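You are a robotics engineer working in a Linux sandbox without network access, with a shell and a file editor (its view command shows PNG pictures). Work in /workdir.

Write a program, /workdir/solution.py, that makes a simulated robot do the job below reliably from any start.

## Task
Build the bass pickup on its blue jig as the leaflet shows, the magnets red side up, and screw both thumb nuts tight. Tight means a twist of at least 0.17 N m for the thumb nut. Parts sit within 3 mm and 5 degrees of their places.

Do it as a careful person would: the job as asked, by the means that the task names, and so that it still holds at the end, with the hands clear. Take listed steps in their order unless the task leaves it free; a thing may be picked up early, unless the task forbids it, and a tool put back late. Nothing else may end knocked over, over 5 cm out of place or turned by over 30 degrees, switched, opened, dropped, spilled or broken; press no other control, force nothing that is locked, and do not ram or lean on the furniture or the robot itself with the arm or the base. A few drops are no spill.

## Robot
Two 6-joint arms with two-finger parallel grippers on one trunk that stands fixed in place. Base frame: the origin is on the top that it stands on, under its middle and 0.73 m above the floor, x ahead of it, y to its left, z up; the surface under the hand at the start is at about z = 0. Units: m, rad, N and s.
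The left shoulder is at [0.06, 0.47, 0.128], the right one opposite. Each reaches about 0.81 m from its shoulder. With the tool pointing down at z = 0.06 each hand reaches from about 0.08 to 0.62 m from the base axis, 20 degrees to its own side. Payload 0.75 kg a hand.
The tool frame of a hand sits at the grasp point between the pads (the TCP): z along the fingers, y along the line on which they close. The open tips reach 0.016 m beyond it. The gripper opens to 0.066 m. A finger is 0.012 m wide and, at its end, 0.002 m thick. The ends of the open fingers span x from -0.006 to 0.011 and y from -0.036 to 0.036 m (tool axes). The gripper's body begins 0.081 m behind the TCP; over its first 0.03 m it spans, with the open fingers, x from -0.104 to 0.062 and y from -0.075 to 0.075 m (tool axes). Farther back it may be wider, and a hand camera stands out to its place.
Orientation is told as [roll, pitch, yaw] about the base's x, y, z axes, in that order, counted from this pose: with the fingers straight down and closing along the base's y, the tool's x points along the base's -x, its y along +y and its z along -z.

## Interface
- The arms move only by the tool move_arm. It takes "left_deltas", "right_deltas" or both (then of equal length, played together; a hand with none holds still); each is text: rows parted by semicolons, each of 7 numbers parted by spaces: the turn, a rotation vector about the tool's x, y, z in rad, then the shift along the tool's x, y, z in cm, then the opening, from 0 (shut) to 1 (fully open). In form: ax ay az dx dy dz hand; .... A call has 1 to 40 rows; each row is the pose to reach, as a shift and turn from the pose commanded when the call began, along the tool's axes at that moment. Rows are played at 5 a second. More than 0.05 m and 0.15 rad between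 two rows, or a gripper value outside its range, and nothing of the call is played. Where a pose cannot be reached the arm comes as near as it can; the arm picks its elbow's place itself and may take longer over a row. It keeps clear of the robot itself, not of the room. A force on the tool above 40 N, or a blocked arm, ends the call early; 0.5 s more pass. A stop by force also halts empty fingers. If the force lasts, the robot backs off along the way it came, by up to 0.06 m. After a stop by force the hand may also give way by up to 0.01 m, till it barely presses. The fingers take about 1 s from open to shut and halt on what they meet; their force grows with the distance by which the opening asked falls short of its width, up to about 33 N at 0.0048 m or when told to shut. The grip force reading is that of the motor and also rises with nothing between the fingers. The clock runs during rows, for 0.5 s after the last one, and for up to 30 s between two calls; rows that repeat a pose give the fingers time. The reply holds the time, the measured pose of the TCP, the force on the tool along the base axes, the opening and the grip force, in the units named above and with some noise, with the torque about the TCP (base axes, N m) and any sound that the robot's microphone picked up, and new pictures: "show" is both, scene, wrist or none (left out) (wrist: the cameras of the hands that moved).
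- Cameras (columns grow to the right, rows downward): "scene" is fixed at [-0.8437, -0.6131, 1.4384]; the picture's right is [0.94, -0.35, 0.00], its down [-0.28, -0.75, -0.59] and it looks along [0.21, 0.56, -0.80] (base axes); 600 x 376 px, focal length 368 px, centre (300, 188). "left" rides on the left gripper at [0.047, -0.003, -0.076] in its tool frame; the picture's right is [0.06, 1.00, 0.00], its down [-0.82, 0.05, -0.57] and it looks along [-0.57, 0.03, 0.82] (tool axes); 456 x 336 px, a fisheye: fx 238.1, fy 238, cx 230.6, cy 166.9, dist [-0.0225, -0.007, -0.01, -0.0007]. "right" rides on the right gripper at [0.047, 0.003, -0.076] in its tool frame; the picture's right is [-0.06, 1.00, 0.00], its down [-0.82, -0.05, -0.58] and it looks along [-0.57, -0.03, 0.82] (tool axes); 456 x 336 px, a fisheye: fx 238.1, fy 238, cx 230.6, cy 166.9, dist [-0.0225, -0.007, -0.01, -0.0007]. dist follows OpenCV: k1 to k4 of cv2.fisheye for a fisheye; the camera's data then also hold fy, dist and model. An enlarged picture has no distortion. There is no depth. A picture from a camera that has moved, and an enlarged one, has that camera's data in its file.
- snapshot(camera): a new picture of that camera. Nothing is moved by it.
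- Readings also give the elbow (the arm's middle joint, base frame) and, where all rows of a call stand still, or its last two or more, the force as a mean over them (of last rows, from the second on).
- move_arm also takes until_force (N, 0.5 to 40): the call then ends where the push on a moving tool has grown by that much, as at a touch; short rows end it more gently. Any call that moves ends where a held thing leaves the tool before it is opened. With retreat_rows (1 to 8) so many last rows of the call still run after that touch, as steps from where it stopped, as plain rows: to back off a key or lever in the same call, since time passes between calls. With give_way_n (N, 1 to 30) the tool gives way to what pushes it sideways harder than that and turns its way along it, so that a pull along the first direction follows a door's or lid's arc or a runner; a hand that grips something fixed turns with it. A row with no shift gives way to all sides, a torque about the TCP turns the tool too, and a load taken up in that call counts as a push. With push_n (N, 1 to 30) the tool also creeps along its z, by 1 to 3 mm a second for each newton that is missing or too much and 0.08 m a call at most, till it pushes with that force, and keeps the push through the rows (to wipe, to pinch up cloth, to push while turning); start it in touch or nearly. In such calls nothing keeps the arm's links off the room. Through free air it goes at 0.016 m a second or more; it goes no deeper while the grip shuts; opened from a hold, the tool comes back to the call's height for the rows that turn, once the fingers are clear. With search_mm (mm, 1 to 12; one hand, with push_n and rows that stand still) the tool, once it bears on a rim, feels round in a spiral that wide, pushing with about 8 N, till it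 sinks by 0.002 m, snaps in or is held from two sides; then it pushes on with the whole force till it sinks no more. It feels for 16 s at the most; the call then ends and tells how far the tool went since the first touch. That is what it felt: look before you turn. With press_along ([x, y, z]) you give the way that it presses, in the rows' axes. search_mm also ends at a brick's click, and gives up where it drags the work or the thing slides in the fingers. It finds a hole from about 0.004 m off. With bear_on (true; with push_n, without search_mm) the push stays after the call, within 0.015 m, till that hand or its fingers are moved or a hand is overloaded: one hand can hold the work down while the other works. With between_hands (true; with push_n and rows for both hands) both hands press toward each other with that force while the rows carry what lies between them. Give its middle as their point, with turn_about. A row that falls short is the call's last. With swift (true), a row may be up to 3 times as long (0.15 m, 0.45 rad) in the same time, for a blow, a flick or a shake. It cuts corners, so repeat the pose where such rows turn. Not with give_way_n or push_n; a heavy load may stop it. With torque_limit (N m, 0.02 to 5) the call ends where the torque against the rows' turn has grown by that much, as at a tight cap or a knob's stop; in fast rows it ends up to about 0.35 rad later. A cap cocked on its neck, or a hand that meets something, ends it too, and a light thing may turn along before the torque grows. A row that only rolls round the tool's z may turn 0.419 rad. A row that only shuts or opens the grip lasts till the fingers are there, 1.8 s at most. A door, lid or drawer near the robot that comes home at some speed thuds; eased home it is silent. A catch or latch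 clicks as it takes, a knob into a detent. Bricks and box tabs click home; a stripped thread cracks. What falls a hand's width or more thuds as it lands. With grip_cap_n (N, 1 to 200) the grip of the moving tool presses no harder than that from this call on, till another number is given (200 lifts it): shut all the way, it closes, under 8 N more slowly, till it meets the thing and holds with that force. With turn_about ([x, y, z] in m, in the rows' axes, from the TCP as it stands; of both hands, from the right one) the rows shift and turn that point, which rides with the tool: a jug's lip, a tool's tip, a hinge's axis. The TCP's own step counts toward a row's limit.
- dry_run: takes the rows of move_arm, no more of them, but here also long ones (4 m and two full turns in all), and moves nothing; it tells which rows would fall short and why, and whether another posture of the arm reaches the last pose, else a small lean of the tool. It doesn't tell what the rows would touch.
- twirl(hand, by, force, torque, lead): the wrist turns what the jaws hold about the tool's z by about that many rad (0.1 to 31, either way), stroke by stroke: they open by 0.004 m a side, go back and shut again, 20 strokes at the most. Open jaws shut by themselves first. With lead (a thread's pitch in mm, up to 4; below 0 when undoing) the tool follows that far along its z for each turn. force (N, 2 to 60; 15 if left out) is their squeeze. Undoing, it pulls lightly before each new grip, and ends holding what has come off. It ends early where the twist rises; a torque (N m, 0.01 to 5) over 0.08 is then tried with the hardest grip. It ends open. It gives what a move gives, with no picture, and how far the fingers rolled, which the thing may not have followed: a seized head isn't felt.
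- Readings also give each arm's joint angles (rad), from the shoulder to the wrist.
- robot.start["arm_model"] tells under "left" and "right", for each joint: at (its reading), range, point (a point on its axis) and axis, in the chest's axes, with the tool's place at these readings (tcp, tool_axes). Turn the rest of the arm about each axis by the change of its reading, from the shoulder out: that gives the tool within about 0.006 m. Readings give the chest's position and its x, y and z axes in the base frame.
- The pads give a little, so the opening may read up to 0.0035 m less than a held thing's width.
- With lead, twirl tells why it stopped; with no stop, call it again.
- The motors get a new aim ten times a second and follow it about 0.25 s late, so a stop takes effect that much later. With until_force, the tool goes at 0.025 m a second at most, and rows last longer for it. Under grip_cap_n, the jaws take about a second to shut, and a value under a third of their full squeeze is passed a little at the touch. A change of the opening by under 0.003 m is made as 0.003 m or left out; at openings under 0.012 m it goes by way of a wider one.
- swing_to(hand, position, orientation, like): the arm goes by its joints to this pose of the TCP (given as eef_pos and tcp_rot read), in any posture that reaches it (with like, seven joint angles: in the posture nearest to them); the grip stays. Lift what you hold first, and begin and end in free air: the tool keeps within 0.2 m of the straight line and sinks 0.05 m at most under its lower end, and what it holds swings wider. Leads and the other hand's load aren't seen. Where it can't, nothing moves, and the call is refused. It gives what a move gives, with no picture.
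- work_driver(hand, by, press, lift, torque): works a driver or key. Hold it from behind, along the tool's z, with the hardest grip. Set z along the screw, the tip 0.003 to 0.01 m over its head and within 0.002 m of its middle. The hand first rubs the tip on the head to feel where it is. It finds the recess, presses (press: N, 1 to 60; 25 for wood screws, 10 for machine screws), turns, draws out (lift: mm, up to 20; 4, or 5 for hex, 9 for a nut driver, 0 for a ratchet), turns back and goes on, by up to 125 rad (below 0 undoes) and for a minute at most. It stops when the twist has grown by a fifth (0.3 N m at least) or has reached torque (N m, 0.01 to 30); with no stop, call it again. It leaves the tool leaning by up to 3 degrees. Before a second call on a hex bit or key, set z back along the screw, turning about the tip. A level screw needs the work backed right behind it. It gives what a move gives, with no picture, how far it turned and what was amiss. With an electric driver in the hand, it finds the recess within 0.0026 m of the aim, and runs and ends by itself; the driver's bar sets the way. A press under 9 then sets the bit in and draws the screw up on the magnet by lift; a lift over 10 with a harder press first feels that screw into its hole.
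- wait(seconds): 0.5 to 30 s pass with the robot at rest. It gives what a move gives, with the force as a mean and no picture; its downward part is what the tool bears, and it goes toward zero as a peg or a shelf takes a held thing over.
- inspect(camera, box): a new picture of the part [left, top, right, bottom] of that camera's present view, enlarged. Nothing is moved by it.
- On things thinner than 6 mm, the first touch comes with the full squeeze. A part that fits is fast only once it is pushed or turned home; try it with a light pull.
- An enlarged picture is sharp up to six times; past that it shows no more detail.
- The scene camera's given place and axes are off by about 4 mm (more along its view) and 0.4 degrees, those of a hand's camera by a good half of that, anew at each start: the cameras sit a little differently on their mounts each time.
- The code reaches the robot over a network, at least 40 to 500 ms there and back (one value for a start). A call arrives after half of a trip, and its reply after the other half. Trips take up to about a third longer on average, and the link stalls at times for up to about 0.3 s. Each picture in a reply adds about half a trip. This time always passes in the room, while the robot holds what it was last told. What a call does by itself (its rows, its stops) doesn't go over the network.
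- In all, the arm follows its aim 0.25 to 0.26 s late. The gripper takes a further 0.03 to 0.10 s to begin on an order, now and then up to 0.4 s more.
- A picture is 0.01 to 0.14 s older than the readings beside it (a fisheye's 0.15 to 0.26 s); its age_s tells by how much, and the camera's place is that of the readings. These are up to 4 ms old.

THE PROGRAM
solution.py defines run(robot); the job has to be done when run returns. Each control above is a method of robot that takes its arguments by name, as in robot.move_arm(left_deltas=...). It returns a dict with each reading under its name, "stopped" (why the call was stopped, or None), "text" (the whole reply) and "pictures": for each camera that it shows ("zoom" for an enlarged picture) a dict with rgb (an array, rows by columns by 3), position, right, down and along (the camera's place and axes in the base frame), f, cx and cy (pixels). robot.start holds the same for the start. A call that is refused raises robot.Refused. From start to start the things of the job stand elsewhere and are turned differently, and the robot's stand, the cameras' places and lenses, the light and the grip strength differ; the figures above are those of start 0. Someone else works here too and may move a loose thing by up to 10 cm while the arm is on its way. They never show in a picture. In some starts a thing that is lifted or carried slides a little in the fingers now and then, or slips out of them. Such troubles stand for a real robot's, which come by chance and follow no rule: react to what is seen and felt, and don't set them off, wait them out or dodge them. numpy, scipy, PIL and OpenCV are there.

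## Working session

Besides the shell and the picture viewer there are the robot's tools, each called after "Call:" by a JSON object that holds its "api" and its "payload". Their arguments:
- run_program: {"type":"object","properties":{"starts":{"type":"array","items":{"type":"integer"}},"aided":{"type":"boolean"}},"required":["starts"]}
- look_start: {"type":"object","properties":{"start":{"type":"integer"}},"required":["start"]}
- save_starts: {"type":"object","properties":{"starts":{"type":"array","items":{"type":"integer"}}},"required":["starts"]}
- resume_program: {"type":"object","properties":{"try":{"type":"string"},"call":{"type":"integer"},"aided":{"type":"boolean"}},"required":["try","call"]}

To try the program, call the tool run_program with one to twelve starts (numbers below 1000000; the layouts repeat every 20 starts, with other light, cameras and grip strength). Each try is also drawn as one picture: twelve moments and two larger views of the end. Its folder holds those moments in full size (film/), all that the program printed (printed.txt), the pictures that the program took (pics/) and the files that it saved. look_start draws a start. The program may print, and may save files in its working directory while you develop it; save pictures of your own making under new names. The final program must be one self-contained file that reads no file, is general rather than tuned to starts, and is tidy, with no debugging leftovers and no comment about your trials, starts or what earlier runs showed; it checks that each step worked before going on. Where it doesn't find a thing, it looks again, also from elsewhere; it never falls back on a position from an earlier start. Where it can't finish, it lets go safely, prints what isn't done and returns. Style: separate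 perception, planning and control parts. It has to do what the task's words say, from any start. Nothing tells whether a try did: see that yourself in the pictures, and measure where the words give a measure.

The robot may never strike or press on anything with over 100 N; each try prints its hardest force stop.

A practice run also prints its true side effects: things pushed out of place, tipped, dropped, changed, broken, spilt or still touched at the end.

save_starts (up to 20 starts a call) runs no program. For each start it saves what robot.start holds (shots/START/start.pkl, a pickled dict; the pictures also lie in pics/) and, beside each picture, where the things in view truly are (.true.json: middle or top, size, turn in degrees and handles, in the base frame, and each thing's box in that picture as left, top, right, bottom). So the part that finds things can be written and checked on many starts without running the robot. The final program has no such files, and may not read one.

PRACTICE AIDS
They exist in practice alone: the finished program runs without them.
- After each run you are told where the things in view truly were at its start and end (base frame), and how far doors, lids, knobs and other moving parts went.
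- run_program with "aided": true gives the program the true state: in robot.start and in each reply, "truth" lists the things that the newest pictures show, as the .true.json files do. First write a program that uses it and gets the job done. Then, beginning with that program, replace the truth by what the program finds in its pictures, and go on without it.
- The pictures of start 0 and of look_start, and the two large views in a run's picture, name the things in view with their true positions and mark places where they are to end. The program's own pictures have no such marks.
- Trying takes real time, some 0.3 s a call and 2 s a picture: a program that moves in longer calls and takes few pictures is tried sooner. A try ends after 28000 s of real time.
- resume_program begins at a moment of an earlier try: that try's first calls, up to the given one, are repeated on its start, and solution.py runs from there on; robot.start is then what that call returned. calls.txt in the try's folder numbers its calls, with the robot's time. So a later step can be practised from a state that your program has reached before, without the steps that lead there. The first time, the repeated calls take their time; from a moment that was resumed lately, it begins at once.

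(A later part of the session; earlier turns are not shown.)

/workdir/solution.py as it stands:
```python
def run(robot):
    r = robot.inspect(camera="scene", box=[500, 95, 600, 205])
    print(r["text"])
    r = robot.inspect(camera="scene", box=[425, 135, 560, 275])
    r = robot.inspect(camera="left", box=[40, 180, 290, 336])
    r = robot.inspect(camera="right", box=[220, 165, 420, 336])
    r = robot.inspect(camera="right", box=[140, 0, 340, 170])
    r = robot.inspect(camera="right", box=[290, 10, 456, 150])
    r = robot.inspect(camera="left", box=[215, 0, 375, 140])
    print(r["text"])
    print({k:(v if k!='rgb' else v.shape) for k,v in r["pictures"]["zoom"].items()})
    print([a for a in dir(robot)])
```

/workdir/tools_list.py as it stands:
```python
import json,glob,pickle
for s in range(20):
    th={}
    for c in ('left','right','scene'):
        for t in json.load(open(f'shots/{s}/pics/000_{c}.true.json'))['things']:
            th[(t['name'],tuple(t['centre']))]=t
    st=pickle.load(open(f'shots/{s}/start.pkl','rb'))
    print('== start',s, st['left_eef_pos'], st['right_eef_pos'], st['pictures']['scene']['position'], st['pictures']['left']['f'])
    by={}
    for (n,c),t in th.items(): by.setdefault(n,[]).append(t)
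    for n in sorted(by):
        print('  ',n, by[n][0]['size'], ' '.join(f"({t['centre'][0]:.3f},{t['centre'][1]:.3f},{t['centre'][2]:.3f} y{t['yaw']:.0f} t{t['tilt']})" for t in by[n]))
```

```bash
cd /workdir; ls -R runs/003_start0; cat runs/003_start0/calls.txt; cat runs/003_start0/printed.txt; python3 tools_list.py | tail -n +75
```

```text
runs/003_start0:
calls.txt
film
film.png
pics
printed.txt
solution.py

runs/003_start0/film:
00_0s.png
01_0s.png
02_0s.png
03_0s.png
04_0s.png
05_0s.png
06_3s.png
07_3s.png
08_3s.png
09_3s.png
10_3s.png
11_3s.png

runs/003_start0/pics:
000_left.json
000_left.png
000_right.json
000_right.png
000_scene.json
000_scene.png
001_zoom.json
001_zoom.png
002_zoom.json
002_zoom.png
003_zoom.json
003_zoom.png
004_zoom.json
004_zoom.png
005_zoom.json
005_zoom.png
006_zoom.json
006_zoom.png
007_zoom.json
007_zoom.png
1 0.1 s inspect
2 0.5 s inspect
3 0.8 s inspect
4 1.2 s inspect
5 1.6 s inspect
6 1.9 s inspect
7 2.3 s inspect
3.42 times; it has an f, cx and cy of its own
1.88 times; it has an f, cx and cy of its own
{'position': array([0.2671, 0.161 , 0.3092]), 'right': array([-0.0554,  0.9983,  0.0186]), 'down': array([0.8244, 0.0351, 0.5649]), 'along': array([ 0.5633,  0.0467, -0.8249]), 'f': 448.4, 'cx': 36.1, 'cy': 495.8, 'age_s': 0.251, 'rgb': (456, 456, 3)}
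['Refused', '__class__', '__delattr__', '__dict__', '__dir__', '__doc__', '__eq__', '__firstlineno__', '__format__', '__ge__', '__getattr__', '__getattribute__', '__getstate__', '__gt__', '__hash__', '__init__', '__init_subclass__', '__le__', '__lt__', '__module__', '__ne__', '__new__', '__reduce__', '__reduce_ex__', '__repr__', '__setattr__', '__sizeof__', '__static_attributes__', '__str__', '__subclasshook__', '__weakref__', '_answer', '_n', 'start']
   baseplate [0.14, 0.05, 0.002] (0.230,0.240,0.021 y-90 t0)
   pickup cover [0.14, 0.051, 0.016] (0.446,-0.014,0.020 y-77 t0)
   pole piece [0.01, 0.01, 0.025] (0.441,-0.141,0.025 y-51 t0) (0.405,-0.305,0.025 y158 t0) (0.233,-0.196,0.025 y-158 t0) (0.330,-0.289,0.025 y-115 t0) (0.302,-0.080,0.025 y-13 t0) (0.482,0.144,0.025 y139 t0) (0.490,-0.159,0.025 y-179 t0) (0.444,0.091,0.025 y-169 t0)
   spacer frame [0.14, 0.05, 0.008] (0.315,0.240,0.024 y-90 t0)
   thumb nut [0.024, 0.024, 0.026] (0.248,-0.037,0.025 y-4 t0)
   wound coil [0.088, 0.022, 0.018] (0.184,-0.155,0.020 y-4 t12) (0.274,-0.170,0.025 y-90 t0)
== start 10 [0.359, 0.215, 0.2327] [0.3419, -0.0805, 0.2308] [-1.0977  1.0887  1.2218] 238.1
   bar magnet [0.034, 0.008, 0.008] (0.388,0.275,0.023 y-90 t0) (0.388,0.205,0.023 y-90 t0)
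   baseplate [0.14, 0.05, 0.002] (0.230,0.240,0.021 y-90 t0)
   pickup cover [0.14, 0.051, 0.016] (0.412,0.096,0.020 y90 t0)
   pole piece [0.01, 0.01, 0.025] (0.490,0.173,0.025 y-97 t0) (0.199,-0.228,0.025 y-145 t0) (0.331,-0.303,0.025 y-73 t0) (0.373,-0.327,0.025 y-124 t0) (0.466,0.141,0.025 y-143 t0) (0.221,-0.120,0.025 y-73 t0) (0.286,-0.087,0.025 y-91 t0)
   spacer frame [0.14, 0.05, 0.008] (0.315,0.240,0.024 y-90 t0)
   thumb nut [0.024, 0.024, 0.026] (0.242,0.092,0.025 y170 t0) (0.243,-0.030,0.025 y31 t0)
   wound coil [0.088, 0.022, 0.018] (0.441,-0.294,0.021 y-6 t0) (0.436,-0.081,0.021 y-113 t26)
== start 11 [0.3129, 0.1649, 0.2325] [0.3163, -0.1552, 0.2326] [-1.3877 -0.8076  1.5375] 238.1
   bar magnet [0.034, 0.008, 0.008] (0.388,0.275,0.023 y-90 t0) (0.388,0.205,0.023 y-90 t0)
   baseplate [0.14, 0.05, 0.002] (0.230,0.240,0.021 y-90 t0)
   pickup cover [0.14, 0.051, 0.016] (0.455,-0.033,0.020 y91 t0)
   pole piece [0.01, 0.01, 0.025] (0.442,-0.125,0.025 y-57 t0) (0.477,0.108,0.025 y141 t0) (0.143,-0.207,0.013 y152 t0) (0.217,-0.280,0.025 y64 t0) (0.433,0.221,0.025 y66 t0) (0.178,-0.157,0.025 y122 t0) (0.185,-0.132,0.025 y-89 t0) (0.385,-0.056,0.025 y38 t0)
   spacer frame [0.14, 0.05, 0.008] (0.315,0.240,0.024 y-90 t0)
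   thumb nut [0.024, 0.024, 0.026] (0.151,0.036,0.013 y142 t0)
   wound coil [0.088, 0.022, 0.018] (0.416,-0.306,0.021 y-160 t0) (0.497,-0.223,0.021 y153 t0)
== start 12 [0.2944, 0.197, 0.3004] [0.2836, -0.0492, 0.2717] [-1.3988 -0.816   1.5075] 238.1
   bar magnet [0.034, 0.008, 0.008] (0.388,0.325,0.023 y-90 t0) (0.388,0.255,0.023 y-90 t0)
   baseplate [0.14, 0.05, 0.002] (0.230,0.290,0.021 y-90 t0)
   pickup cover [0.14, 0.051, 0.016] (0.474,-0.216,0.020 y-81 t0)
   pole piece [0.01, 0.01, 0.025] (0.455,0.160,0.025 y138 t0) (0.480,-0.037,0.025 y128 t0) (0.271,-0.211,0.025 y-121 t0) (0.179,-0.201,0.025 y141 t0) (0.415,-0.218,0.025 y98 t0) (0.484,0.080,0.025 y-89 t0) (0.419,0.005,0.025 y-64 t0) (0.462,0.020,0.025 y96 t0)
   spacer frame [0.14, 0.05, 0.008] (0.315,0.290,0.024 y-90 t0)
   thumb nut [0.024, 0.024, 0.026] (0.153,-0.014,0.013 y12 t0)
   wound coil [0.088, 0.022, 0.018] (0.218,-0.120,0.025 y-90 t0) (0.274,-0.120,0.025 y-90 t0)
== start 13 [0.333, 0.1177, 0.232] [0.3204, -0.1468, 0.232] [-1.3549  1.006   1.6085] 238.1
   bar magnet [0.034, 0.008, 0.008] (0.388,0.275,0.023 y-90 t0) (0.388,0.205,0.023 y-90 t0)
   baseplate [0.14, 0.05, 0.002] (0.230,0.240,0.021 y-90 t0)
   pickup cover [0.14, 0.051, 0.016] (0.408,0.038,0.020 y-90 t0)
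   pole piece [0.01, 0.01, 0.025] (0.417,-0.228,0.025 y7 t0) (0.422,-0.179,0.025 y35 t0) (0.299,-0.267,0.025 y127 t0) (0.223,-0.216,0.025 y140 t0) (0.485,-0.027,0.025 y-76 t0) (0.407,-0.300,0.025 y-35 t0) (0.484,-0.148,0.025 y165 t0) (0.463,-0.261,0.025 y-23 t0)
   spacer frame [0.14, 0.05, 0.008] (0.315,0.240,0.024 y-90 t0)
   thumb nut [0.024, 0.024, 0.026] (0.171,0.072,0.025 y-20 t0)
   wound coil [0.088, 0.022, 0.018] (0.150,0.164,0.011 y100 t90) (0.274,-0.170,0.025 y-90 t0)
== start 14 [0.3193, 0.271, 0.2691] [0.3468, -0.0579, 0.231] [-1.2512 -0.7105  1.1472] 238.1
   bar magnet [0.034, 0.008, 0.008] (0.388,0.325,0.023 y-90 t0) (0.388,0.255,0.023 y-90 t0)
   baseplate [0.14, 0.05, 0.002] (0.230,0.290,0.021 y-90 t0)
   pickup cover [0.14, 0.051, 0.016] (0.436,0.153,0.020 y-85 t0)
   pole piece [0.01, 0.01, 0.025] (0.384,0.023,0.025 y17 t0) (0.421,-0.174,0.025 y-26 t0) (0.219,-0.206,0.025 y-40 t0) (0.176,-0.152,0.025 y-18 t0) (0.257,-0.041,0.025 y29 t0) (0.418,-0.140,0.025 y-84 t0) (0.305,-0.023,0.025 y-48 t0) (0.306,-0.109,0.025 y-43 t0)
   spacer frame [0.14, 0.05, 0.008] (0.315,0.290,0.024 y-90 t0)
   thumb nut [0.024, 0.024, 0.026] (0.138,0.177,0.013 y-63 t0)
   wound coil [0.088, 0.022, 0.018] (0.442,-0.054,0.021 y78 t0) (0.446,-0.239,0.021 y-91 t0)
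== start 15 [0.3185, 0.1529, 0.232] [0.3087, -0.1725, 0.2541] [-0.9415 -0.9628  1.0676] 238.1
   bar magnet [0.034, 0.008, 0.008] (0.388,0.275,0.023 y-90 t0) (0.388,0.205,0.023 y-90 t0)
   baseplate [0.14, 0.05, 0.002] (0.230,0.240,0.021 y-90 t0)
   pickup cover [0.14, 0.051, 0.016] (0.449,0.137,0.020 y76 t0)
   pole piece [0.01, 0.01, 0.025] (0.221,-0.170,0.025 y178 t0) (0.180,-0.165,0.025 y-33 t0) (0.294,-0.256,0.025 y-89 t0) (0.213,-0.224,0.025 y129 t0) (0.382,0.156,0.025 y-140 t0) (0.377,-0.076,0.025 y11 t0) (0.472,-0.153,0.025 y-121 t0) (0.183,-0.193,0.025 y-172 t0)
   spacer frame [0.14, 0.05, 0.008] (0.315,0.240,0.024 y-90 t0)
   thumb nut [0.024, 0.024, 0.026] (0.133,0.048,0.013 y-59 t0)
   wound coil [0.088, 0.022, 0.018] (0.262,-0.094,0.021 y-177 t0) (0.274,-0.170,0.025 y-90 t0)
== start 16 [0.3137, 0.1625, 0.2325] [0.3341, -0.112, 0.2319] [-0.8382  1.2916  1.136 ] 238.1
   bar magnet [0.034, 0.008, 0.008] (0.388,0.275,0.023 y-90 t0) (0.388,0.205,0.023 y-90 t0)
   baseplate [0.14, 0.05, 0.002] (0.230,0.240,0.021 y-90 t0)
   pickup cover [0.14, 0.051, 0.016] (0.443,0.022,0.020 y76 t0)
   pole piece [0.01, 0.01, 0.025] (0.440,0.171,0.025 y12 t0) (0.436,-0.086,0.025 y-78 t0) (0.238,-0.249,0.025 y131 t0) (0.278,-0.272,0.025 y112 t0) (0.382,0.141,0.025 y-151 t0) (0.467,0.134,0.025 y11 t0) (0.360,-0.313,0.025 y-47 t0) (0.404,-0.277,0.025 y-126 t0)
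   spacer frame [0.14, 0.05, 0.008] (0.315,0.240,0.024 y-90 t0)
   thumb nut [0.024, 0.024, 0.026] (0.156,0.126,0.013 y-61 t0)
   wound coil [0.088, 0.022, 0.018] (0.288,-0.181,0.024 y-77 t19) (0.141,-0.136,0.009 y-99 t180)
== start 17 [0.3133, 0.163, 0.2324] [0.3301, -0.1223, 0.2318] [-1.0608  1.4971  1.3777] 238.1
   bar magnet [0.034, 0.008, 0.008] (0.388,0.275,0.023 y-90 t0) (0.388,0.205,0.023 y-90 t0)
   baseplate [0.14, 0.05, 0.002] (0.230,0.240,0.021 y-90 t0)
   pickup cover [0.14, 0.051, 0.016] (0.463,0.082,0.020 y85 t0)
   pole piece [0.01, 0.01, 0.025] (0.294,-0.171,0.025 y-65 t0) (0.432,-0.096,0.025 y-101 t0) (0.249,-0.247,0.025 y-150 t0) (0.202,-0.237,0.025 y-15 t0) (0.447,-0.172,0.025 y-37 t0) (0.428,-0.251,0.025 y-38 t0) (0.434,-0.058,0.025 y-63 t0) (0.267,-0.073,0.025 y53 t0)
   spacer frame [0.14, 0.05, 0.008] (0.315,0.240,0.024 y-90 t0)
   thumb nut [0.024, 0.024, 0.026] (0.122,0.090,0.013 y170 t0)
   wound coil [0.088, 0.022, 0.018] (0.253,-0.179,0.021 y-90 t22) (0.458,-0.315,0.021 y-7 t0)
== start 18 [0.3198, 0.1509, 0.2705] [0.3187, -0.1498, 0.2325] [-1.129  -0.9804  0.9874] 238.1
   bar magnet [0.034, 0.008, 0.008] (0.388,0.275,0.023 y-90 t0) (0.388,0.205,0.023 y-90 t0)
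   baseplate [0.14, 0.05, 0.002] (0.230,0.240,0.021 y-90 t0)
   pickup cover [0.14, 0.051, 0.016] (0.454,0.215,0.020 y84 t0)
   pole piece [0.01, 0.01, 0.025] (0.353,-0.322,0.025 y-154 t0) (0.273,0.151,0.025 y93 t0) (0.149,-0.227,0.013 y-95 t0) (0.262,-0.267,0.025 y124 t0) (0.391,-0.274,0.025 y-70 t0) (0.410,-0.309,0.025 y-131 t0) (0.434,-0.076,0.025 y51 t0)
   spacer frame [0.14, 0.05, 0.008] (0.315,0.240,0.024 y-90 t0)
   thumb nut [0.024, 0.024, 0.026] (0.182,0.027,0.025 y9 t0) (0.225,0.038,0.025 y-111 t0)
   wound coil [0.088, 0.022, 0.018] (0.184,-0.139,0.019 y-60 t7) (0.274,-0.170,0.025 y-90 t0)
== start 19 [0.3533, 0.2227, 0.2324] [0.2795, -0.068, 0.2683] [-1.3126  1.0716  1.0819] 238.1
   bar magnet [0.034, 0.008, 0.008] (0.388,0.275,0.023 y-90 t0) (0.388,0.205,0.023 y-90 t0)
   baseplate [0.14, 0.05, 0.002] (0.230,0.240,0.021 y-90 t0)
   pickup cover [0.14, 0.051, 0.016] (0.428,0.035,0.020 y-90 t0)
   pole piece [0.01, 0.01, 0.025] (0.428,-0.215,0.025 y-28 t0) (0.210,-0.266,0.025 y129 t0) (0.276,-0.292,0.025 y126 t0) (0.358,-0.274,0.025 y-147 t0) (0.453,0.156,0.025 y93 t0) (0.456,-0.145,0.025 y-15 t0) (0.222,-0.139,0.025 y147 t0)
   spacer frame [0.14, 0.05, 0.008] (0.315,0.240,0.024 y-90 t0)
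   thumb nut [0.024, 0.024, 0.026] (0.145,0.138,0.013 y-119 t0) (0.204,0.005,0.025 y-123 t0)
   wound coil [0.088, 0.022, 0.018] (0.395,-0.100,0.026 y158 t0) (0.465,-0.282,0.021 y61 t0)
```

View /workdir/runs/003_start0/film.png

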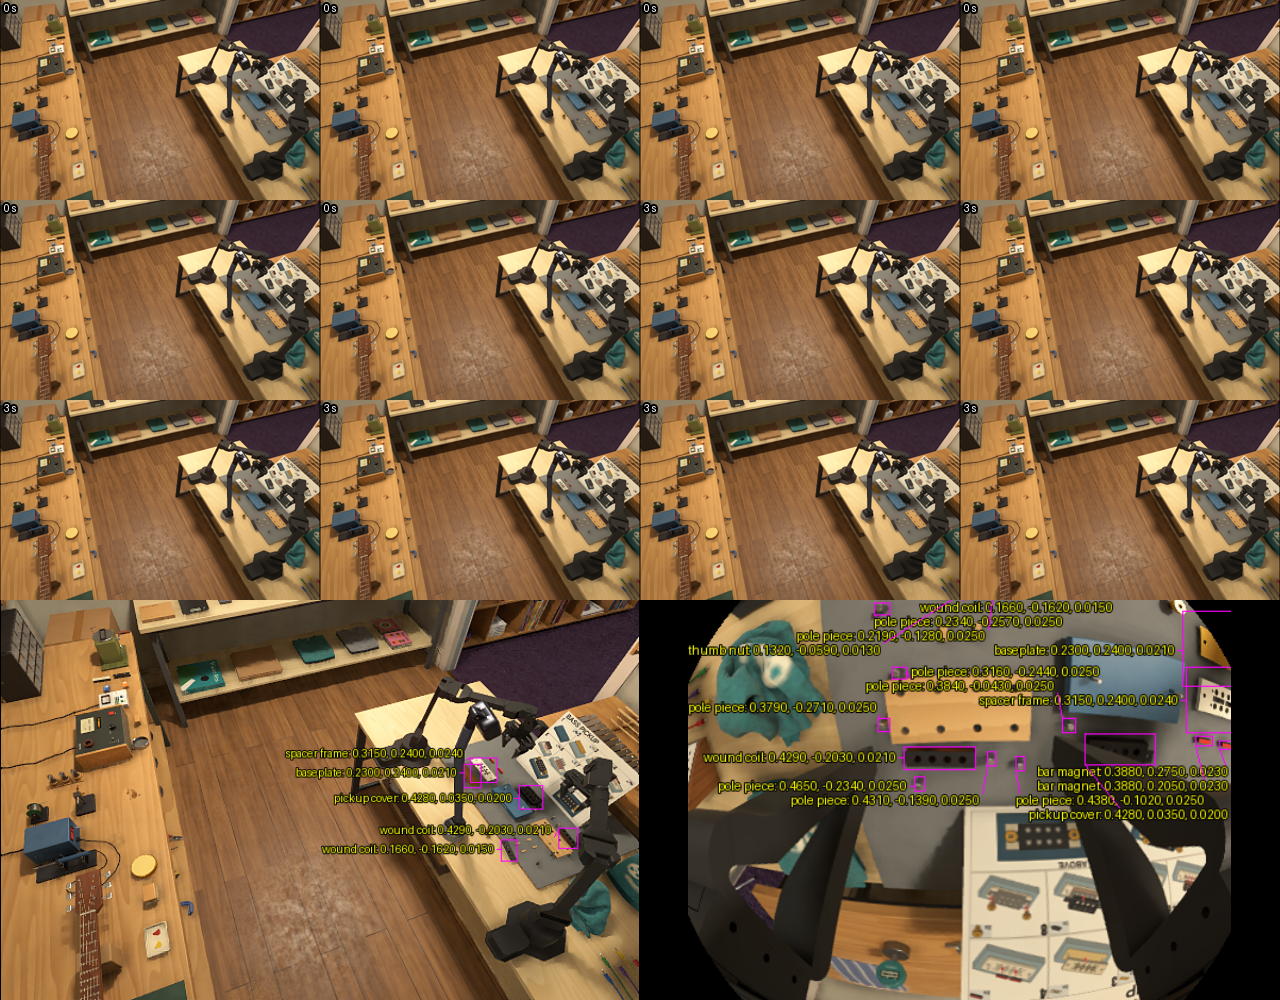

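```bash
cd /workdir; mkdir -p view; cat > mont.py <<'E'
import sys
from PIL import Image, ImageDraw
def montage(files,out,cols=3,scale=1.0,rot=False):
    ims=[Image.open(f).convert('RGB') for f in files]
    if rot: ims=[i.rotate(180) for i in ims]
    if scale!=1: ims=[i.resize((int(i.width*scale),int(i.height*scale)),Image.LANCZOS) for i in ims]
    w=max(i.width for i in ims);h=max(i.height for i in ims)
    rows=(len(ims)+cols-1)//cols
    M=Image.new('RGB',(w*min(cols,len(ims)),h*rows))
    d=ImageDraw.Draw(M)
    for k,i in enumerate(ims):
        M.paste(i,((k%cols)*w,(k//cols)*h)); d.text(((k%cols)*w+3,(k//cols)*h+3),files[k].split('/')[-1],fill=(0,255,0))
    M.save(out)
if __name__=='__main__':
    a=sys.argv[1:]
    out=a[0];cols=int(a[1]);sc=float(a[2])
    montage(a[3:],out,cols,abs(sc),sc<0)
E
python3 mont.py view/a.png 2 1 runs/003_start0/pics/00[12]_zoom.png; python3 mont.py view/b.png 3 -1 runs/003_start0/pics/00[34567]_zoom.png
```

```text
(no output)
```

View /workdir/view/a.png

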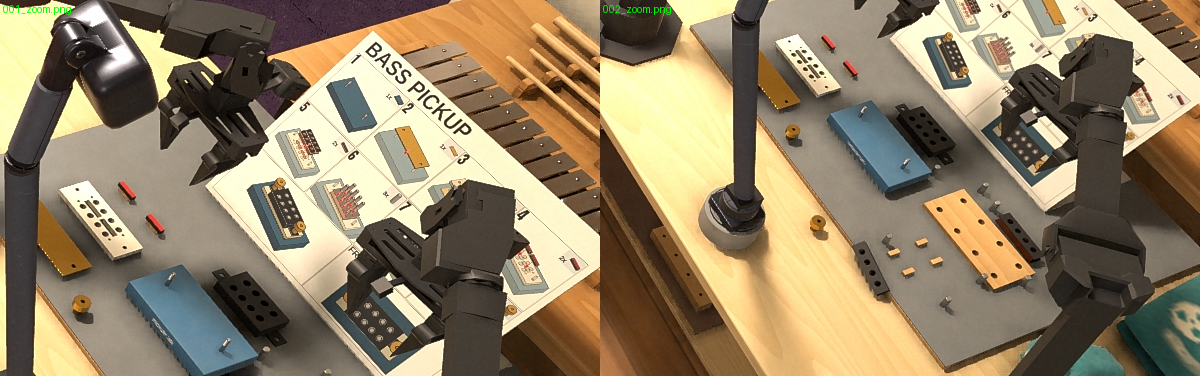

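View /workdir/view/b.png

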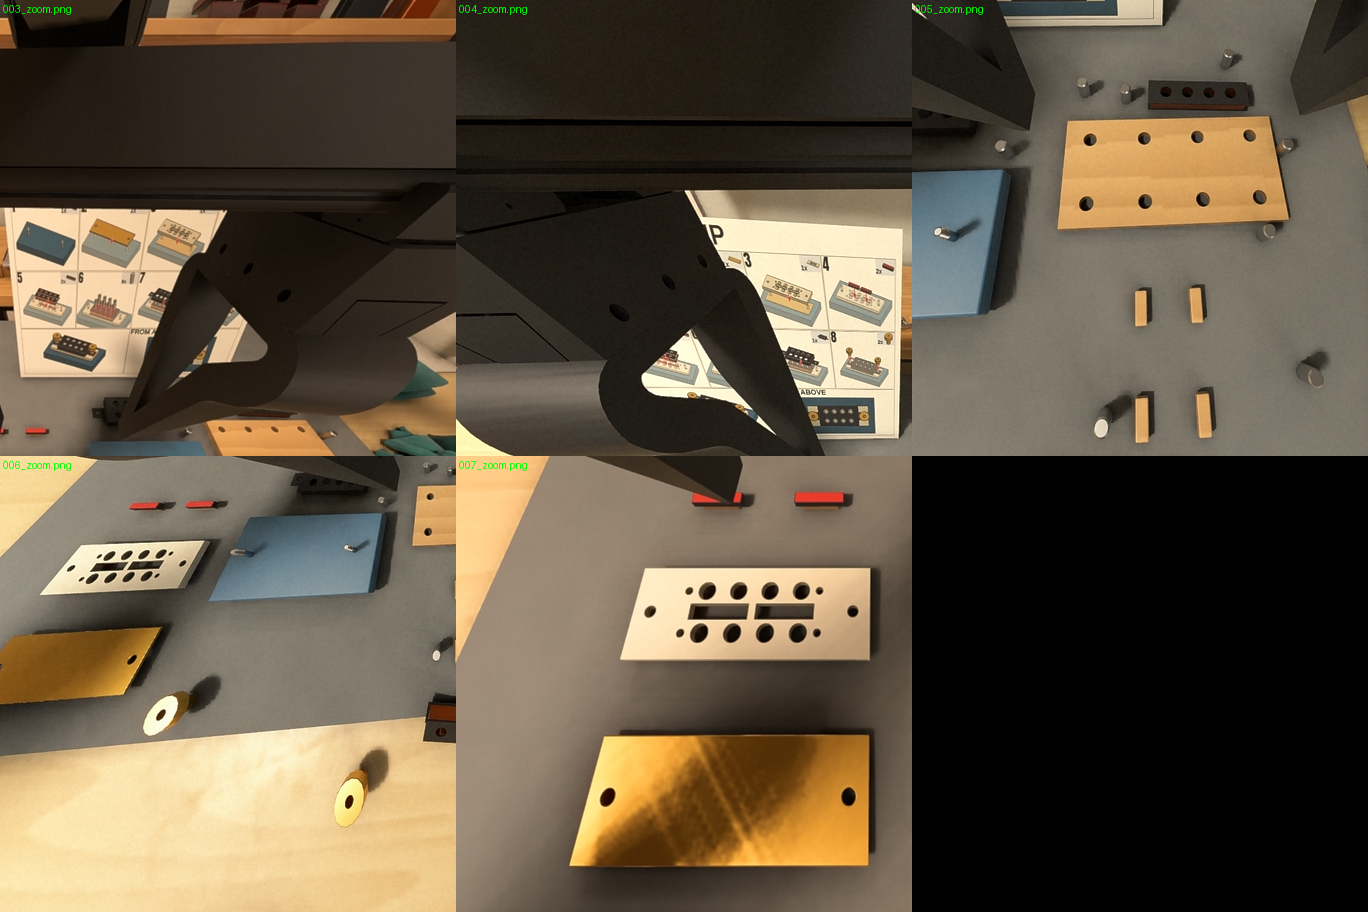

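```bash
cd /workdir; mkdir -p exp; cat > exp/base.py <<'E'
import numpy as np, pickle, time
from scipy.spatial.transform import Rotation as Rot
R0 = np.diag([-1.0, 1.0, -1.0])
LOG = []
def rpy2R(r): return Rot.from_euler('xyz', r).as_matrix() @ R0
def R2rpy(R): return Rot.from_matrix(R @ R0).as_euler('xyz')
def rv(R): return Rot.from_matrix(R).as_rotvec()
def ex(v): return Rot.from_rotvec(v).as_matrix()
class Arm:
    def __init__(s, robot, side):
        s.robot, s.side = robot, side
        s.take(robot.start)
        s.cp = s.p.copy(); s.cR = s.R.copy(); s.open = 1.0
    def take(s, r, tag=''):
        s.r = r
        s.p = np.array(r[s.side+'_eef_pos']); s.R = rpy2R(r[s.side+'_tcp_rot'])
        s.q = np.array(r[s.side+'_joint angles']); s.w = r[s.side+'_gripper_width']; s.f = np.array(r[s.side+'_ft_force'])
    def rows(s, poses):
        out = []
        for p, R, o in poses:
            d = s.cR.T @ (np.array(p) - s.cp) * 100; a = rv(s.cR.T @ R)
            out.append(' '.join('%.5f' % x for x in (*a, *d, o)))
        return '; '.join(out)
    def play(s, poses, tag='', **kw):
        r = s.robot.move_arm(**{s.side+'_deltas': s.rows(poses)}, **kw)
        s.cp, s.cR, s.open = np.array(poses[-1][0], float), poses[-1][1], poses[-1][2]
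        s.take(r)
        LOG.append(dict(tag=tag, side=s.side, cp=s.cp.copy(), cR=s.cR.copy(), r={k: v for k, v in r.items() if k != 'pictures'}))
        if r['stopped']: print('STOP', r['stopped'])
        return r
    def go(s, p=None, R=None, o=None, step=0.03, hold=1, **kw):
        p = s.cp if p is None else np.array(p, float); R = s.cR if R is None else R; o = s.open if o is None else o
        a = rv(s.cR.T @ R)
        n = max(1, int(np.ceil(max(np.linalg.norm(p - s.cp) / step, np.linalg.norm(a) / 0.13))))
        poses = [(s.cp + (p - s.cp) * k / n, s.cR @ ex(a * k / n), o) for k in range(1, n + 1)] + [(p, R, o)] * hold
        while len(poses) > 40:
            s.play(poses[:40]); poses = poses[40:]
        return s.play(poses, **kw)
    def look(s, box=None, tag=''):
        r = s.robot.inspect(camera=s.side, box=box) if box else s.robot.snapshot(camera=s.side)
        pic = r['pictures']['zoom' if box else s.side]
        LOG.append(dict(tag=tag, side=s.side, pic=pic, arm={k: v for k, v in s.r.items() if k != 'pictures'}, r={k: v for k, v in r.items() if k != 'pictures'}))
        return pic
def save(): pickle.dump(LOG, open('log.pkl', 'wb'))
E
cat > exp/e1.py <<'E'
def run(robot):
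    L, Rr = Arm(robot, 'left'), Arm(robot, 'right')
    t=time.time()
    r = L.go([0.25, 0.35, 0.25], rpy2R([0,0,0])); print(r['text']); print(time.time()-t)
    r = Rr.go([0.36, -0.05, 0.25], rpy2R([0,-0.2,0])); print(r['text']); print(time.time()-t)
    Rr.look(); print(Rr.r.keys()); print(LOG[-1]['r'])
    r = Rr.go([0.40, -0.0, 0.22], rpy2R([0,-0.45,0])); print(r['text'])
    Rr.look()
    Rr.look([130,70,330,270])
    r = Rr.go([0.25, -0.35, 0.25], rpy2R([0,0,0])); print(r['text'])
    robot.inspect(camera="scene", box=[505, 100, 600, 210])
    robot.inspect(camera="scene", box=[505, 100, 575, 160])
    robot.inspect(camera="scene", box=[530, 135, 600, 205])
    print(time.time()-t)
    save()
E
cat exp/base.py exp/e1.py > solution.py
```

```text
(no output)
```

Call:
{"api": "run_program", "payload": {"starts": [0], "aided": true}}

```text
start 0: the program ran to its end; ended at 12 s after 10 calls; force stops 0; side effects: none; picture: runs/004_start0/film.png
truly, at the start (base frame, m): baseplate middle [0.23, 0.24, 0.021], turned -90.0 degrees; spacer frame middle [0.315, 0.24, 0.024], turned -90.0 degrees; bar magnet middle [0.388, 0.275, 0.023], turned -90.0 degrees; bar magnet middle [0.388, 0.205, 0.023], turned -90.0 degrees; wound coil middle [0.166, -0.162, 0.015], turned -98.0 degrees; wound coil middle [0.429, -0.203, 0.021], turned -92.0 degrees; pole piece middle [0.384, -0.043, 0.025], turned 57.0 degrees; pole piece middle [0.465, -0.234, 0.025], turned -45.0 degrees; pole piece middle [0.234, -0.257, 0.025], turned 106.0 degrees; pole piece middle [0.316, -0.244, 0.025], turned 46.0 degrees; pole piece middle [0.438, -0.102, 0.025], turned -175.0 degrees; pole piece middle [0.431, -0.139, 0.025], turned 178.0 degrees; pole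 piece middle [0.219, -0.128, 0.025], turned -166.0 degrees; pole piece middle [0.379, -0.271, 0.025], turned -151.0 degrees; pickup cover middle [0.428, 0.035, 0.02], turned -90.0 degrees; thumb nut middle [0.132, -0.059, 0.013], turned -101.0 degrees
truly, at the end (base frame, m): baseplate middle [0.23, 0.24, 0.021], turned -90.0 degrees; spacer frame middle [0.315, 0.24, 0.024], turned -90.0 degrees; bar magnet middle [0.388, 0.275, 0.023], turned -90.0 degrees; bar magnet middle [0.388, 0.205, 0.023], turned -90.0 degrees; wound coil middle [0.166, -0.162, 0.015], turned -98.0 degrees; wound coil middle [0.429, -0.203, 0.021], turned -92.0 degrees; pole piece middle [0.384, -0.043, 0.025], turned 57.0 degrees; pole piece middle [0.465, -0.234, 0.025], turned -45.0 degrees; pole piece middle [0.234, -0.257, 0.025], turned 106.0 degrees; pole piece middle [0.316, -0.244, 0.025], turned 46.0 degrees; pole piece middle [0.438, -0.102, 0.025], turned -175.0 degrees; pole piece middle [0.219, -0.128, 0.025], turned -166.0 degrees; pole piece middle [0.379, -0.271, 0.025], turned -151.0 degrees; pickup cover middle [0.428, 0.035, 0.02], turned -90.0 degrees; thumb nut middle [0.132, -0.059, 0.013], turned -101.0 degrees; thumb nut middle [0.194, 0.113, 0.025], turned -112.0 degrees
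 'yaw': 46.0, 'tilt': 0, 'foot_top_z': [0.012, 0.037]}, {'name': 'pole piece', 'centre': [0.438, -0.102, 0.025], 'size': [0.01, 0.01, 0.025], 'yaw': -175.0, 'tilt': 0, 'foot_top_z': [0.012, 0.037]}, {'name': 'pole piece', 'centre': [0.431, -0.139, 0.025], 'size': [0.01, 0.01, 0.025], 'yaw': 178.0, 'tilt': 0, 'foot_top_z': [0.012, 0.037]}, {'name': 'pole piece', 'centre': [0.219, -0.128, 0.025], 'size': [0.01, 0.01, 0.025], 'yaw': -166.0, 'tilt': 0, 'foot_top_z': [0.012, 0.037]}, {'name': 'pole piece', 'centre': [0.379, -0.271, 0.025], 'size': [0.01, 0.01, 0.025], 'yaw': -151.0, 'tilt': 0, 'foot_top_z': [0.012, 0.037]}, {'name': 'pickup cover', 'centre': [0.428, 0.035, 0.02], 'size': [0.14, 0.051, 0.016], 'yaw': -90.0, 'tilt': 0, 'foot_top_z': [0.012, 0.028]}, {'name': 'thumb nut', 'centre': [0.132, -0.059, 0.013], 'size': [0.024, 0.024, 0.026], 'yaw': -101.0, 'tilt': 0, 'foot_top_z': [0.0, 0.026]}]}
time: 6.0
left_eef_pos: [0.2511, 0.3483, 0.2484]
left_tcp_rot: [-0.007, 0.0, 0.002]
left_ft_force: [1.0, -2.0, 1.0]
left_wrist_torque: [0.02, -0.04, 0.0]
left_gripper_width: 0.0659
left_grip_force: 0.1
left_joint angles: [0.562, -0.438, 0.0, 1.932, 0.007, 1.644, 0.564]
left_elbow: [-0.0021, 0.5091, 0.4252]
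right_eef_pos: [0.4024, -0.0009, 0.2208]
right_tcp_rot: [-0.002, -0.443, -0.009]
right_ft_force: [-1.4, -2.8, -0.5]
right_wrist_torque: [0.04, 0.03, -0.02]
right_gripper_width: 0.0659
right_grip_force: 0.1
right_joint angles: [1.072, 0.782, 0.0, 0.44, -0.391, 1.691, 0.986]
right_elbow: [0.1819, -0.2471, 0.2991]
right joints allow a turn about the tool's z of: [1.92, -4.014]
chest position: [-0.0001, 0.0, 0.128]
chest axes: [[1.0, 0.0, 0.0], [0.0, 1.0, 0.0], [0.0, 0.0, 1.0]]
time: 10.3
left_eef_pos: [0.2509, 0.3485, 0.2482]
left_tcp_rot: [-0.007, 0.0, 0.002]
left_ft_force: [1.6, -0.7, 1.0]
left_wrist_torque: [0.0, 0.01, 0.04]
left_gripper_width: 0.0659
left_grip_force: 0.0
left_joint angles: [0.56, -0.438, 0.0, 1.932, 0.007, 1.644, 0.562]
left_elbow: [-0.0021, 0.5091, 0.4252]
right_eef_pos: [0.2486, -0.3497, 0.2507]
right_tcp_rot: [0.01, -0.003, 0.002]
right_ft_force: [0.7, 1.3, 0.3]
right_wrist_torque: [-0.02, -0.05, -0.02]
right_gripper_width: 0.0659
right_grip_force: 0.1
right_joint angles: [0.562, -0.449, 0.0, 1.932, 0.007, 1.651, 0.56]
right_elbow: [-0.005, -0.511, 0.4241]
right joints allow a turn about the tool's z of: [2.443, -3.491]
chest position: [-0.0001, 0.0, 0.128]
chest axes: [[1.0, 0.0, 0.0], [0.0, 1.0, 0.0], [0.0, 0.0, 1.0]]
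23.19529128074646
```

```bash
cd /workdir; ls runs/004_start0 runs/004_start0/pics; head -c 1800 runs/004_start0/printed.txt; python3 mont.py view/a.png 3 -1 runs/004_start0/pics/00[345]_{right,zoom}.png 2>/dev/null; cat runs/004_start0/calls.txt
```

```text
runs/004_start0:
calls.txt
film
film.png
log.pkl
pics
printed.txt
solution.py

runs/004_start0/pics:
000_left.json
000_left.png
000_right.json
000_right.png
000_scene.json
000_scene.png
003_right.json
003_right.png
006_right.json
006_right.png
007_zoom.json
007_zoom.png
009_zoom.json
009_zoom.png
010_zoom.json
010_zoom.png
011_zoom.json
011_zoom.png
time: 2.2
left_eef_pos: [0.2516, 0.3479, 0.2486]
left_tcp_rot: [-0.007, -0.002, 0.002]
left_ft_force: [1.5, -2.5, 1.2]
left_wrist_torque: [0.03, -0.07, 0.05]
left_gripper_width: 0.0659
left_grip_force: 0.1
left_joint angles: [0.562, -0.438, 0.0, 1.93, 0.005, 1.644, 0.564]
left_elbow: [-0.0021, 0.5091, 0.4252]
right_eef_pos: [0.3191, -0.1518, 0.2724]
right_tcp_rot: [-0.017, 0.01, 0.005]
right_ft_force: [-0.4, -0.9, -0.3]
right_wrist_torque: [0.05, -0.01, 0.02]
right_gripper_width: 0.0659
right_grip_force: 0.0
right_joint angles: [0.888, 0.211, 0.0, 1.148, -0.002, 1.803, 0.883]
right_elbow: [0.136, -0.3763, 0.4091]
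left joints allow a turn about the tool's z of: [3.491, -2.443]
chest position: [-0.0001, 0.0, 0.128]
chest axes: [[1.0, 0.0, 0.0], [0.0, 1.0, 0.0], [0.0, 0.0, 1.0]]
2.988861560821533
time: 4.0
left_eef_pos: [0.2512, 0.3481, 0.2485]
left_tcp_rot: [-0.007, 0.0, 0.002]
left_ft_force: [1.1, -2.2, 1.0]
left_wrist_torque: [0.01, -0.02, 0.02]
left_gripper_width: 0.0659
left_grip_force: 0.0
left_joint angles: [0.562, -0.438, 0.0, 1.932, 0.007, 1.644, 0.564]
left_elbow: [-0.0021, 0.5091, 0.4252]
right_eef_pos: [0.3594, -0.0505, 0.2503]
right_tcp_rot: [-0.004, -0.192, 0.002]
right_ft_force: [-3.6, -4.2, -2.0]
right_wrist_torque: [0.02, -0.01, 0.01]
right_gripper_width: 0.0659
right_grip_force: 0.1
right_joint angles: [1.014, 0.562, 0.0, 0.682, -0.168, 1.794, 0.965]
right_elbow: [0.171, -0.2909, 0.3501]
right joints allow a turn about the tool's z of: [2.094, -4.014]
chest position: [-0.0001, 0.0, 0.128]
chest axes: [[1.0, 0.0, 0.0], [0.0, 1.0, 0.0], [0.0, 0.0, 1.0]]
5.1719651222229
dict_keys(['stopped', 'text', 'time', 'left_eef_pos', 'left_tcp_rot', 'left_ft_force', 'left_wrist_torque', 'left_gripper_width', 'left_grip_force', 'left_joint angles', 'left_elbow', 'right_1 2.2 s move_arm
2 4.0 s move_arm
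3 4.2 s snapshot
4 6.0 s move_arm
5 6.3 s snapshot
6 6.6 s inspect
7 10.3 s move_arm
8 10.5 s inspect
9 10.9 s inspect
10 11.3 s inspect
```

```bash
cd /workdir; python3 mont.py view/a.png 3 -1 runs/004_start0/pics/00[367]_*.png;  python3 mont.py view/b.png 2 1.2 runs/004_start0/pics/0{09,10,11}_*.png
```

```text
(no output)
```

View /workdir/view/a.png

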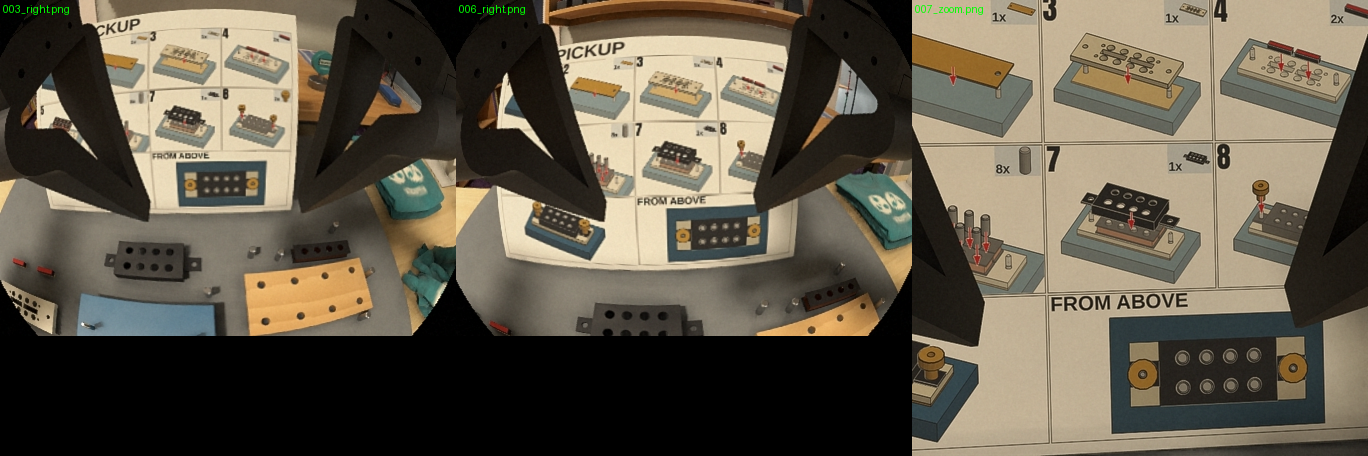

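View /workdir/view/b.png

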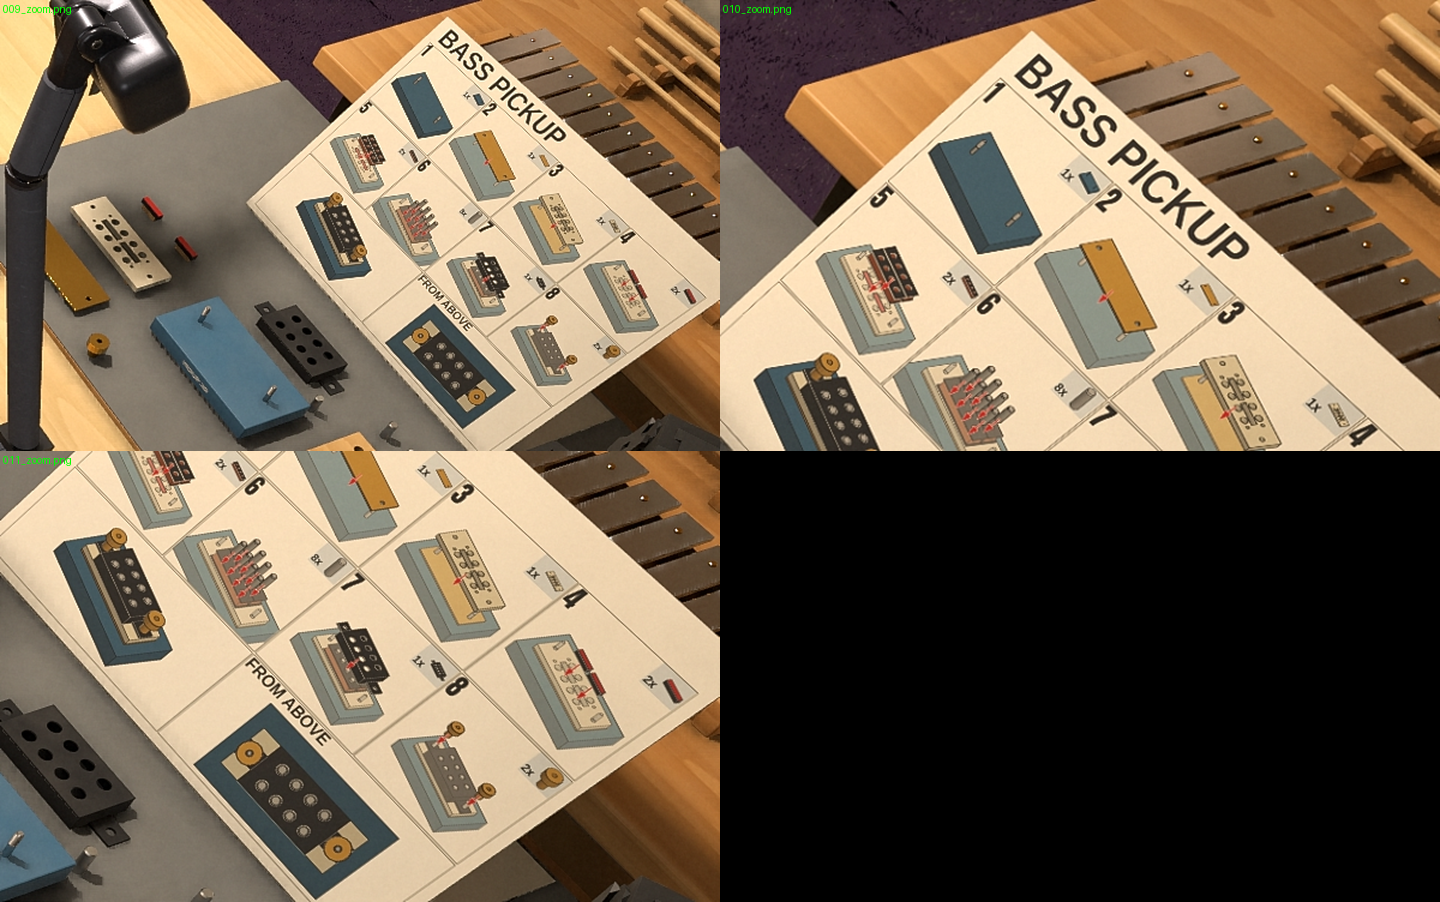

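```bash
cd /workdir; cat >> exp/base.py <<'E'
CAM_P = {'left': np.array([0.047, -0.003, -0.076]), 'right': np.array([0.047, 0.003, -0.076])}
def aim(arm, target, dist, yaw=0.0, pitch=0.0):
    """TCP pose such that the camera axis passes through target at dist"""
    R = Rot.from_euler('z', yaw).as_matrix() @ rpy2R([0, pitch, 0])
    al = np.array([-0.57, 0.03 if arm.side == 'left' else -0.03, 0.82]); al /= np.linalg.norm(al)
    return np.array(target) - R @ (CAM_P[arm.side] + al * dist), R
def cbox(h, cy=167, cx=230): return [cx - h, cy - h, cx + h, cy + h]
E
cat > exp/e2.py <<'E'
def run(robot):
    L, Rr = Arm(robot, 'left'), Arm(robot, 'right')
    T = {}
    for t in robot.start['truth']: T.setdefault(t['name'], []).append(np.array(t['centre']))
    t=time.time()
    Rr.go([0.25, -0.30, 0.22], rpy2R([0,0,0]))
    fr = T['spacer frame'][0]; jig = fr + [0.0, -0.21, 0.01]
    for name, tg, d, yaw, pitch, h in [
        ('frame', fr, 0.20, 0, 0.45, 95), ('frame', fr, 0.20, 0, 0, 95), ('frame', fr, 0.20, -1.57, 0, 95), ('frame', fr, 0.20, 1.0, 0, 95),
        ('mag', fr+[0.073,0,0], 0.16, 0, -0.3, 85), ('plate', fr+[-0.085,0,0], 0.2, 0, -0.3, 95),
        ('jig', jig, 0.22, 0, 0.4, 110), ('jig', jig, 0.20, 0, -0.3, 110), ('jig', jig, 0.22, -1.57, 0, 110),
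        ('nut', [0.194,0.113,0.025], 0.15, -1.0, -0.3, 40)]:
        p, R = aim(L, tg, d, yaw, pitch); p[2] = max(p[2], 0.09)
        L.go(p, R, hold=2); L.look(cbox(h), name)
    # small moves
    p0 = np.array([jig[0], jig[1], 0.10]); R = rpy2R([0,0,-1.57])
    L.go(p0, R)
    for ax in range(3):
        for d in [1,2,3,4,6,5,4,3,2,0,-2,0]:
            e = np.zeros(3); e[ax] = d/1000
            L.go(p0+e, R, hold=0)
            print(ax, d, np.round((L.p-p0)*1000,1), np.round(rv(L.R@R.T)*57.3,2), L.f)
    L.go([0.25, 0.3, 0.22], rpy2R([0,0,0]))
    for name, tg, d, yaw, pitch, h in [
        ('coil', T['wound coil'][1], 0.18, 0, 0.3, 75), ('coil', T['wound coil'][1], 0.16, 0, -0.3, 85), ('coil', T['wound coil'][0], 0.17, 0, 0, 85),('coil', T['wound coil'][0], 0.17, 2.5, 0, 85),
        ('pole', T['pole piece'][0], 0.16, 1.0, 0, 40), ('cover', T['pickup cover'][0], 0.2, 0.3, 0, 95)]:
        p, R = aim(Rr, tg, d, yaw, pitch); p[2] = max(p[2], 0.09)
        Rr.go(p, R, hold=2); Rr.look(cbox(h), name)
    print(time.time()-t)
    save()
E
cat exp/base.py exp/e2.py > solution.py
```

```text
(no output)
```

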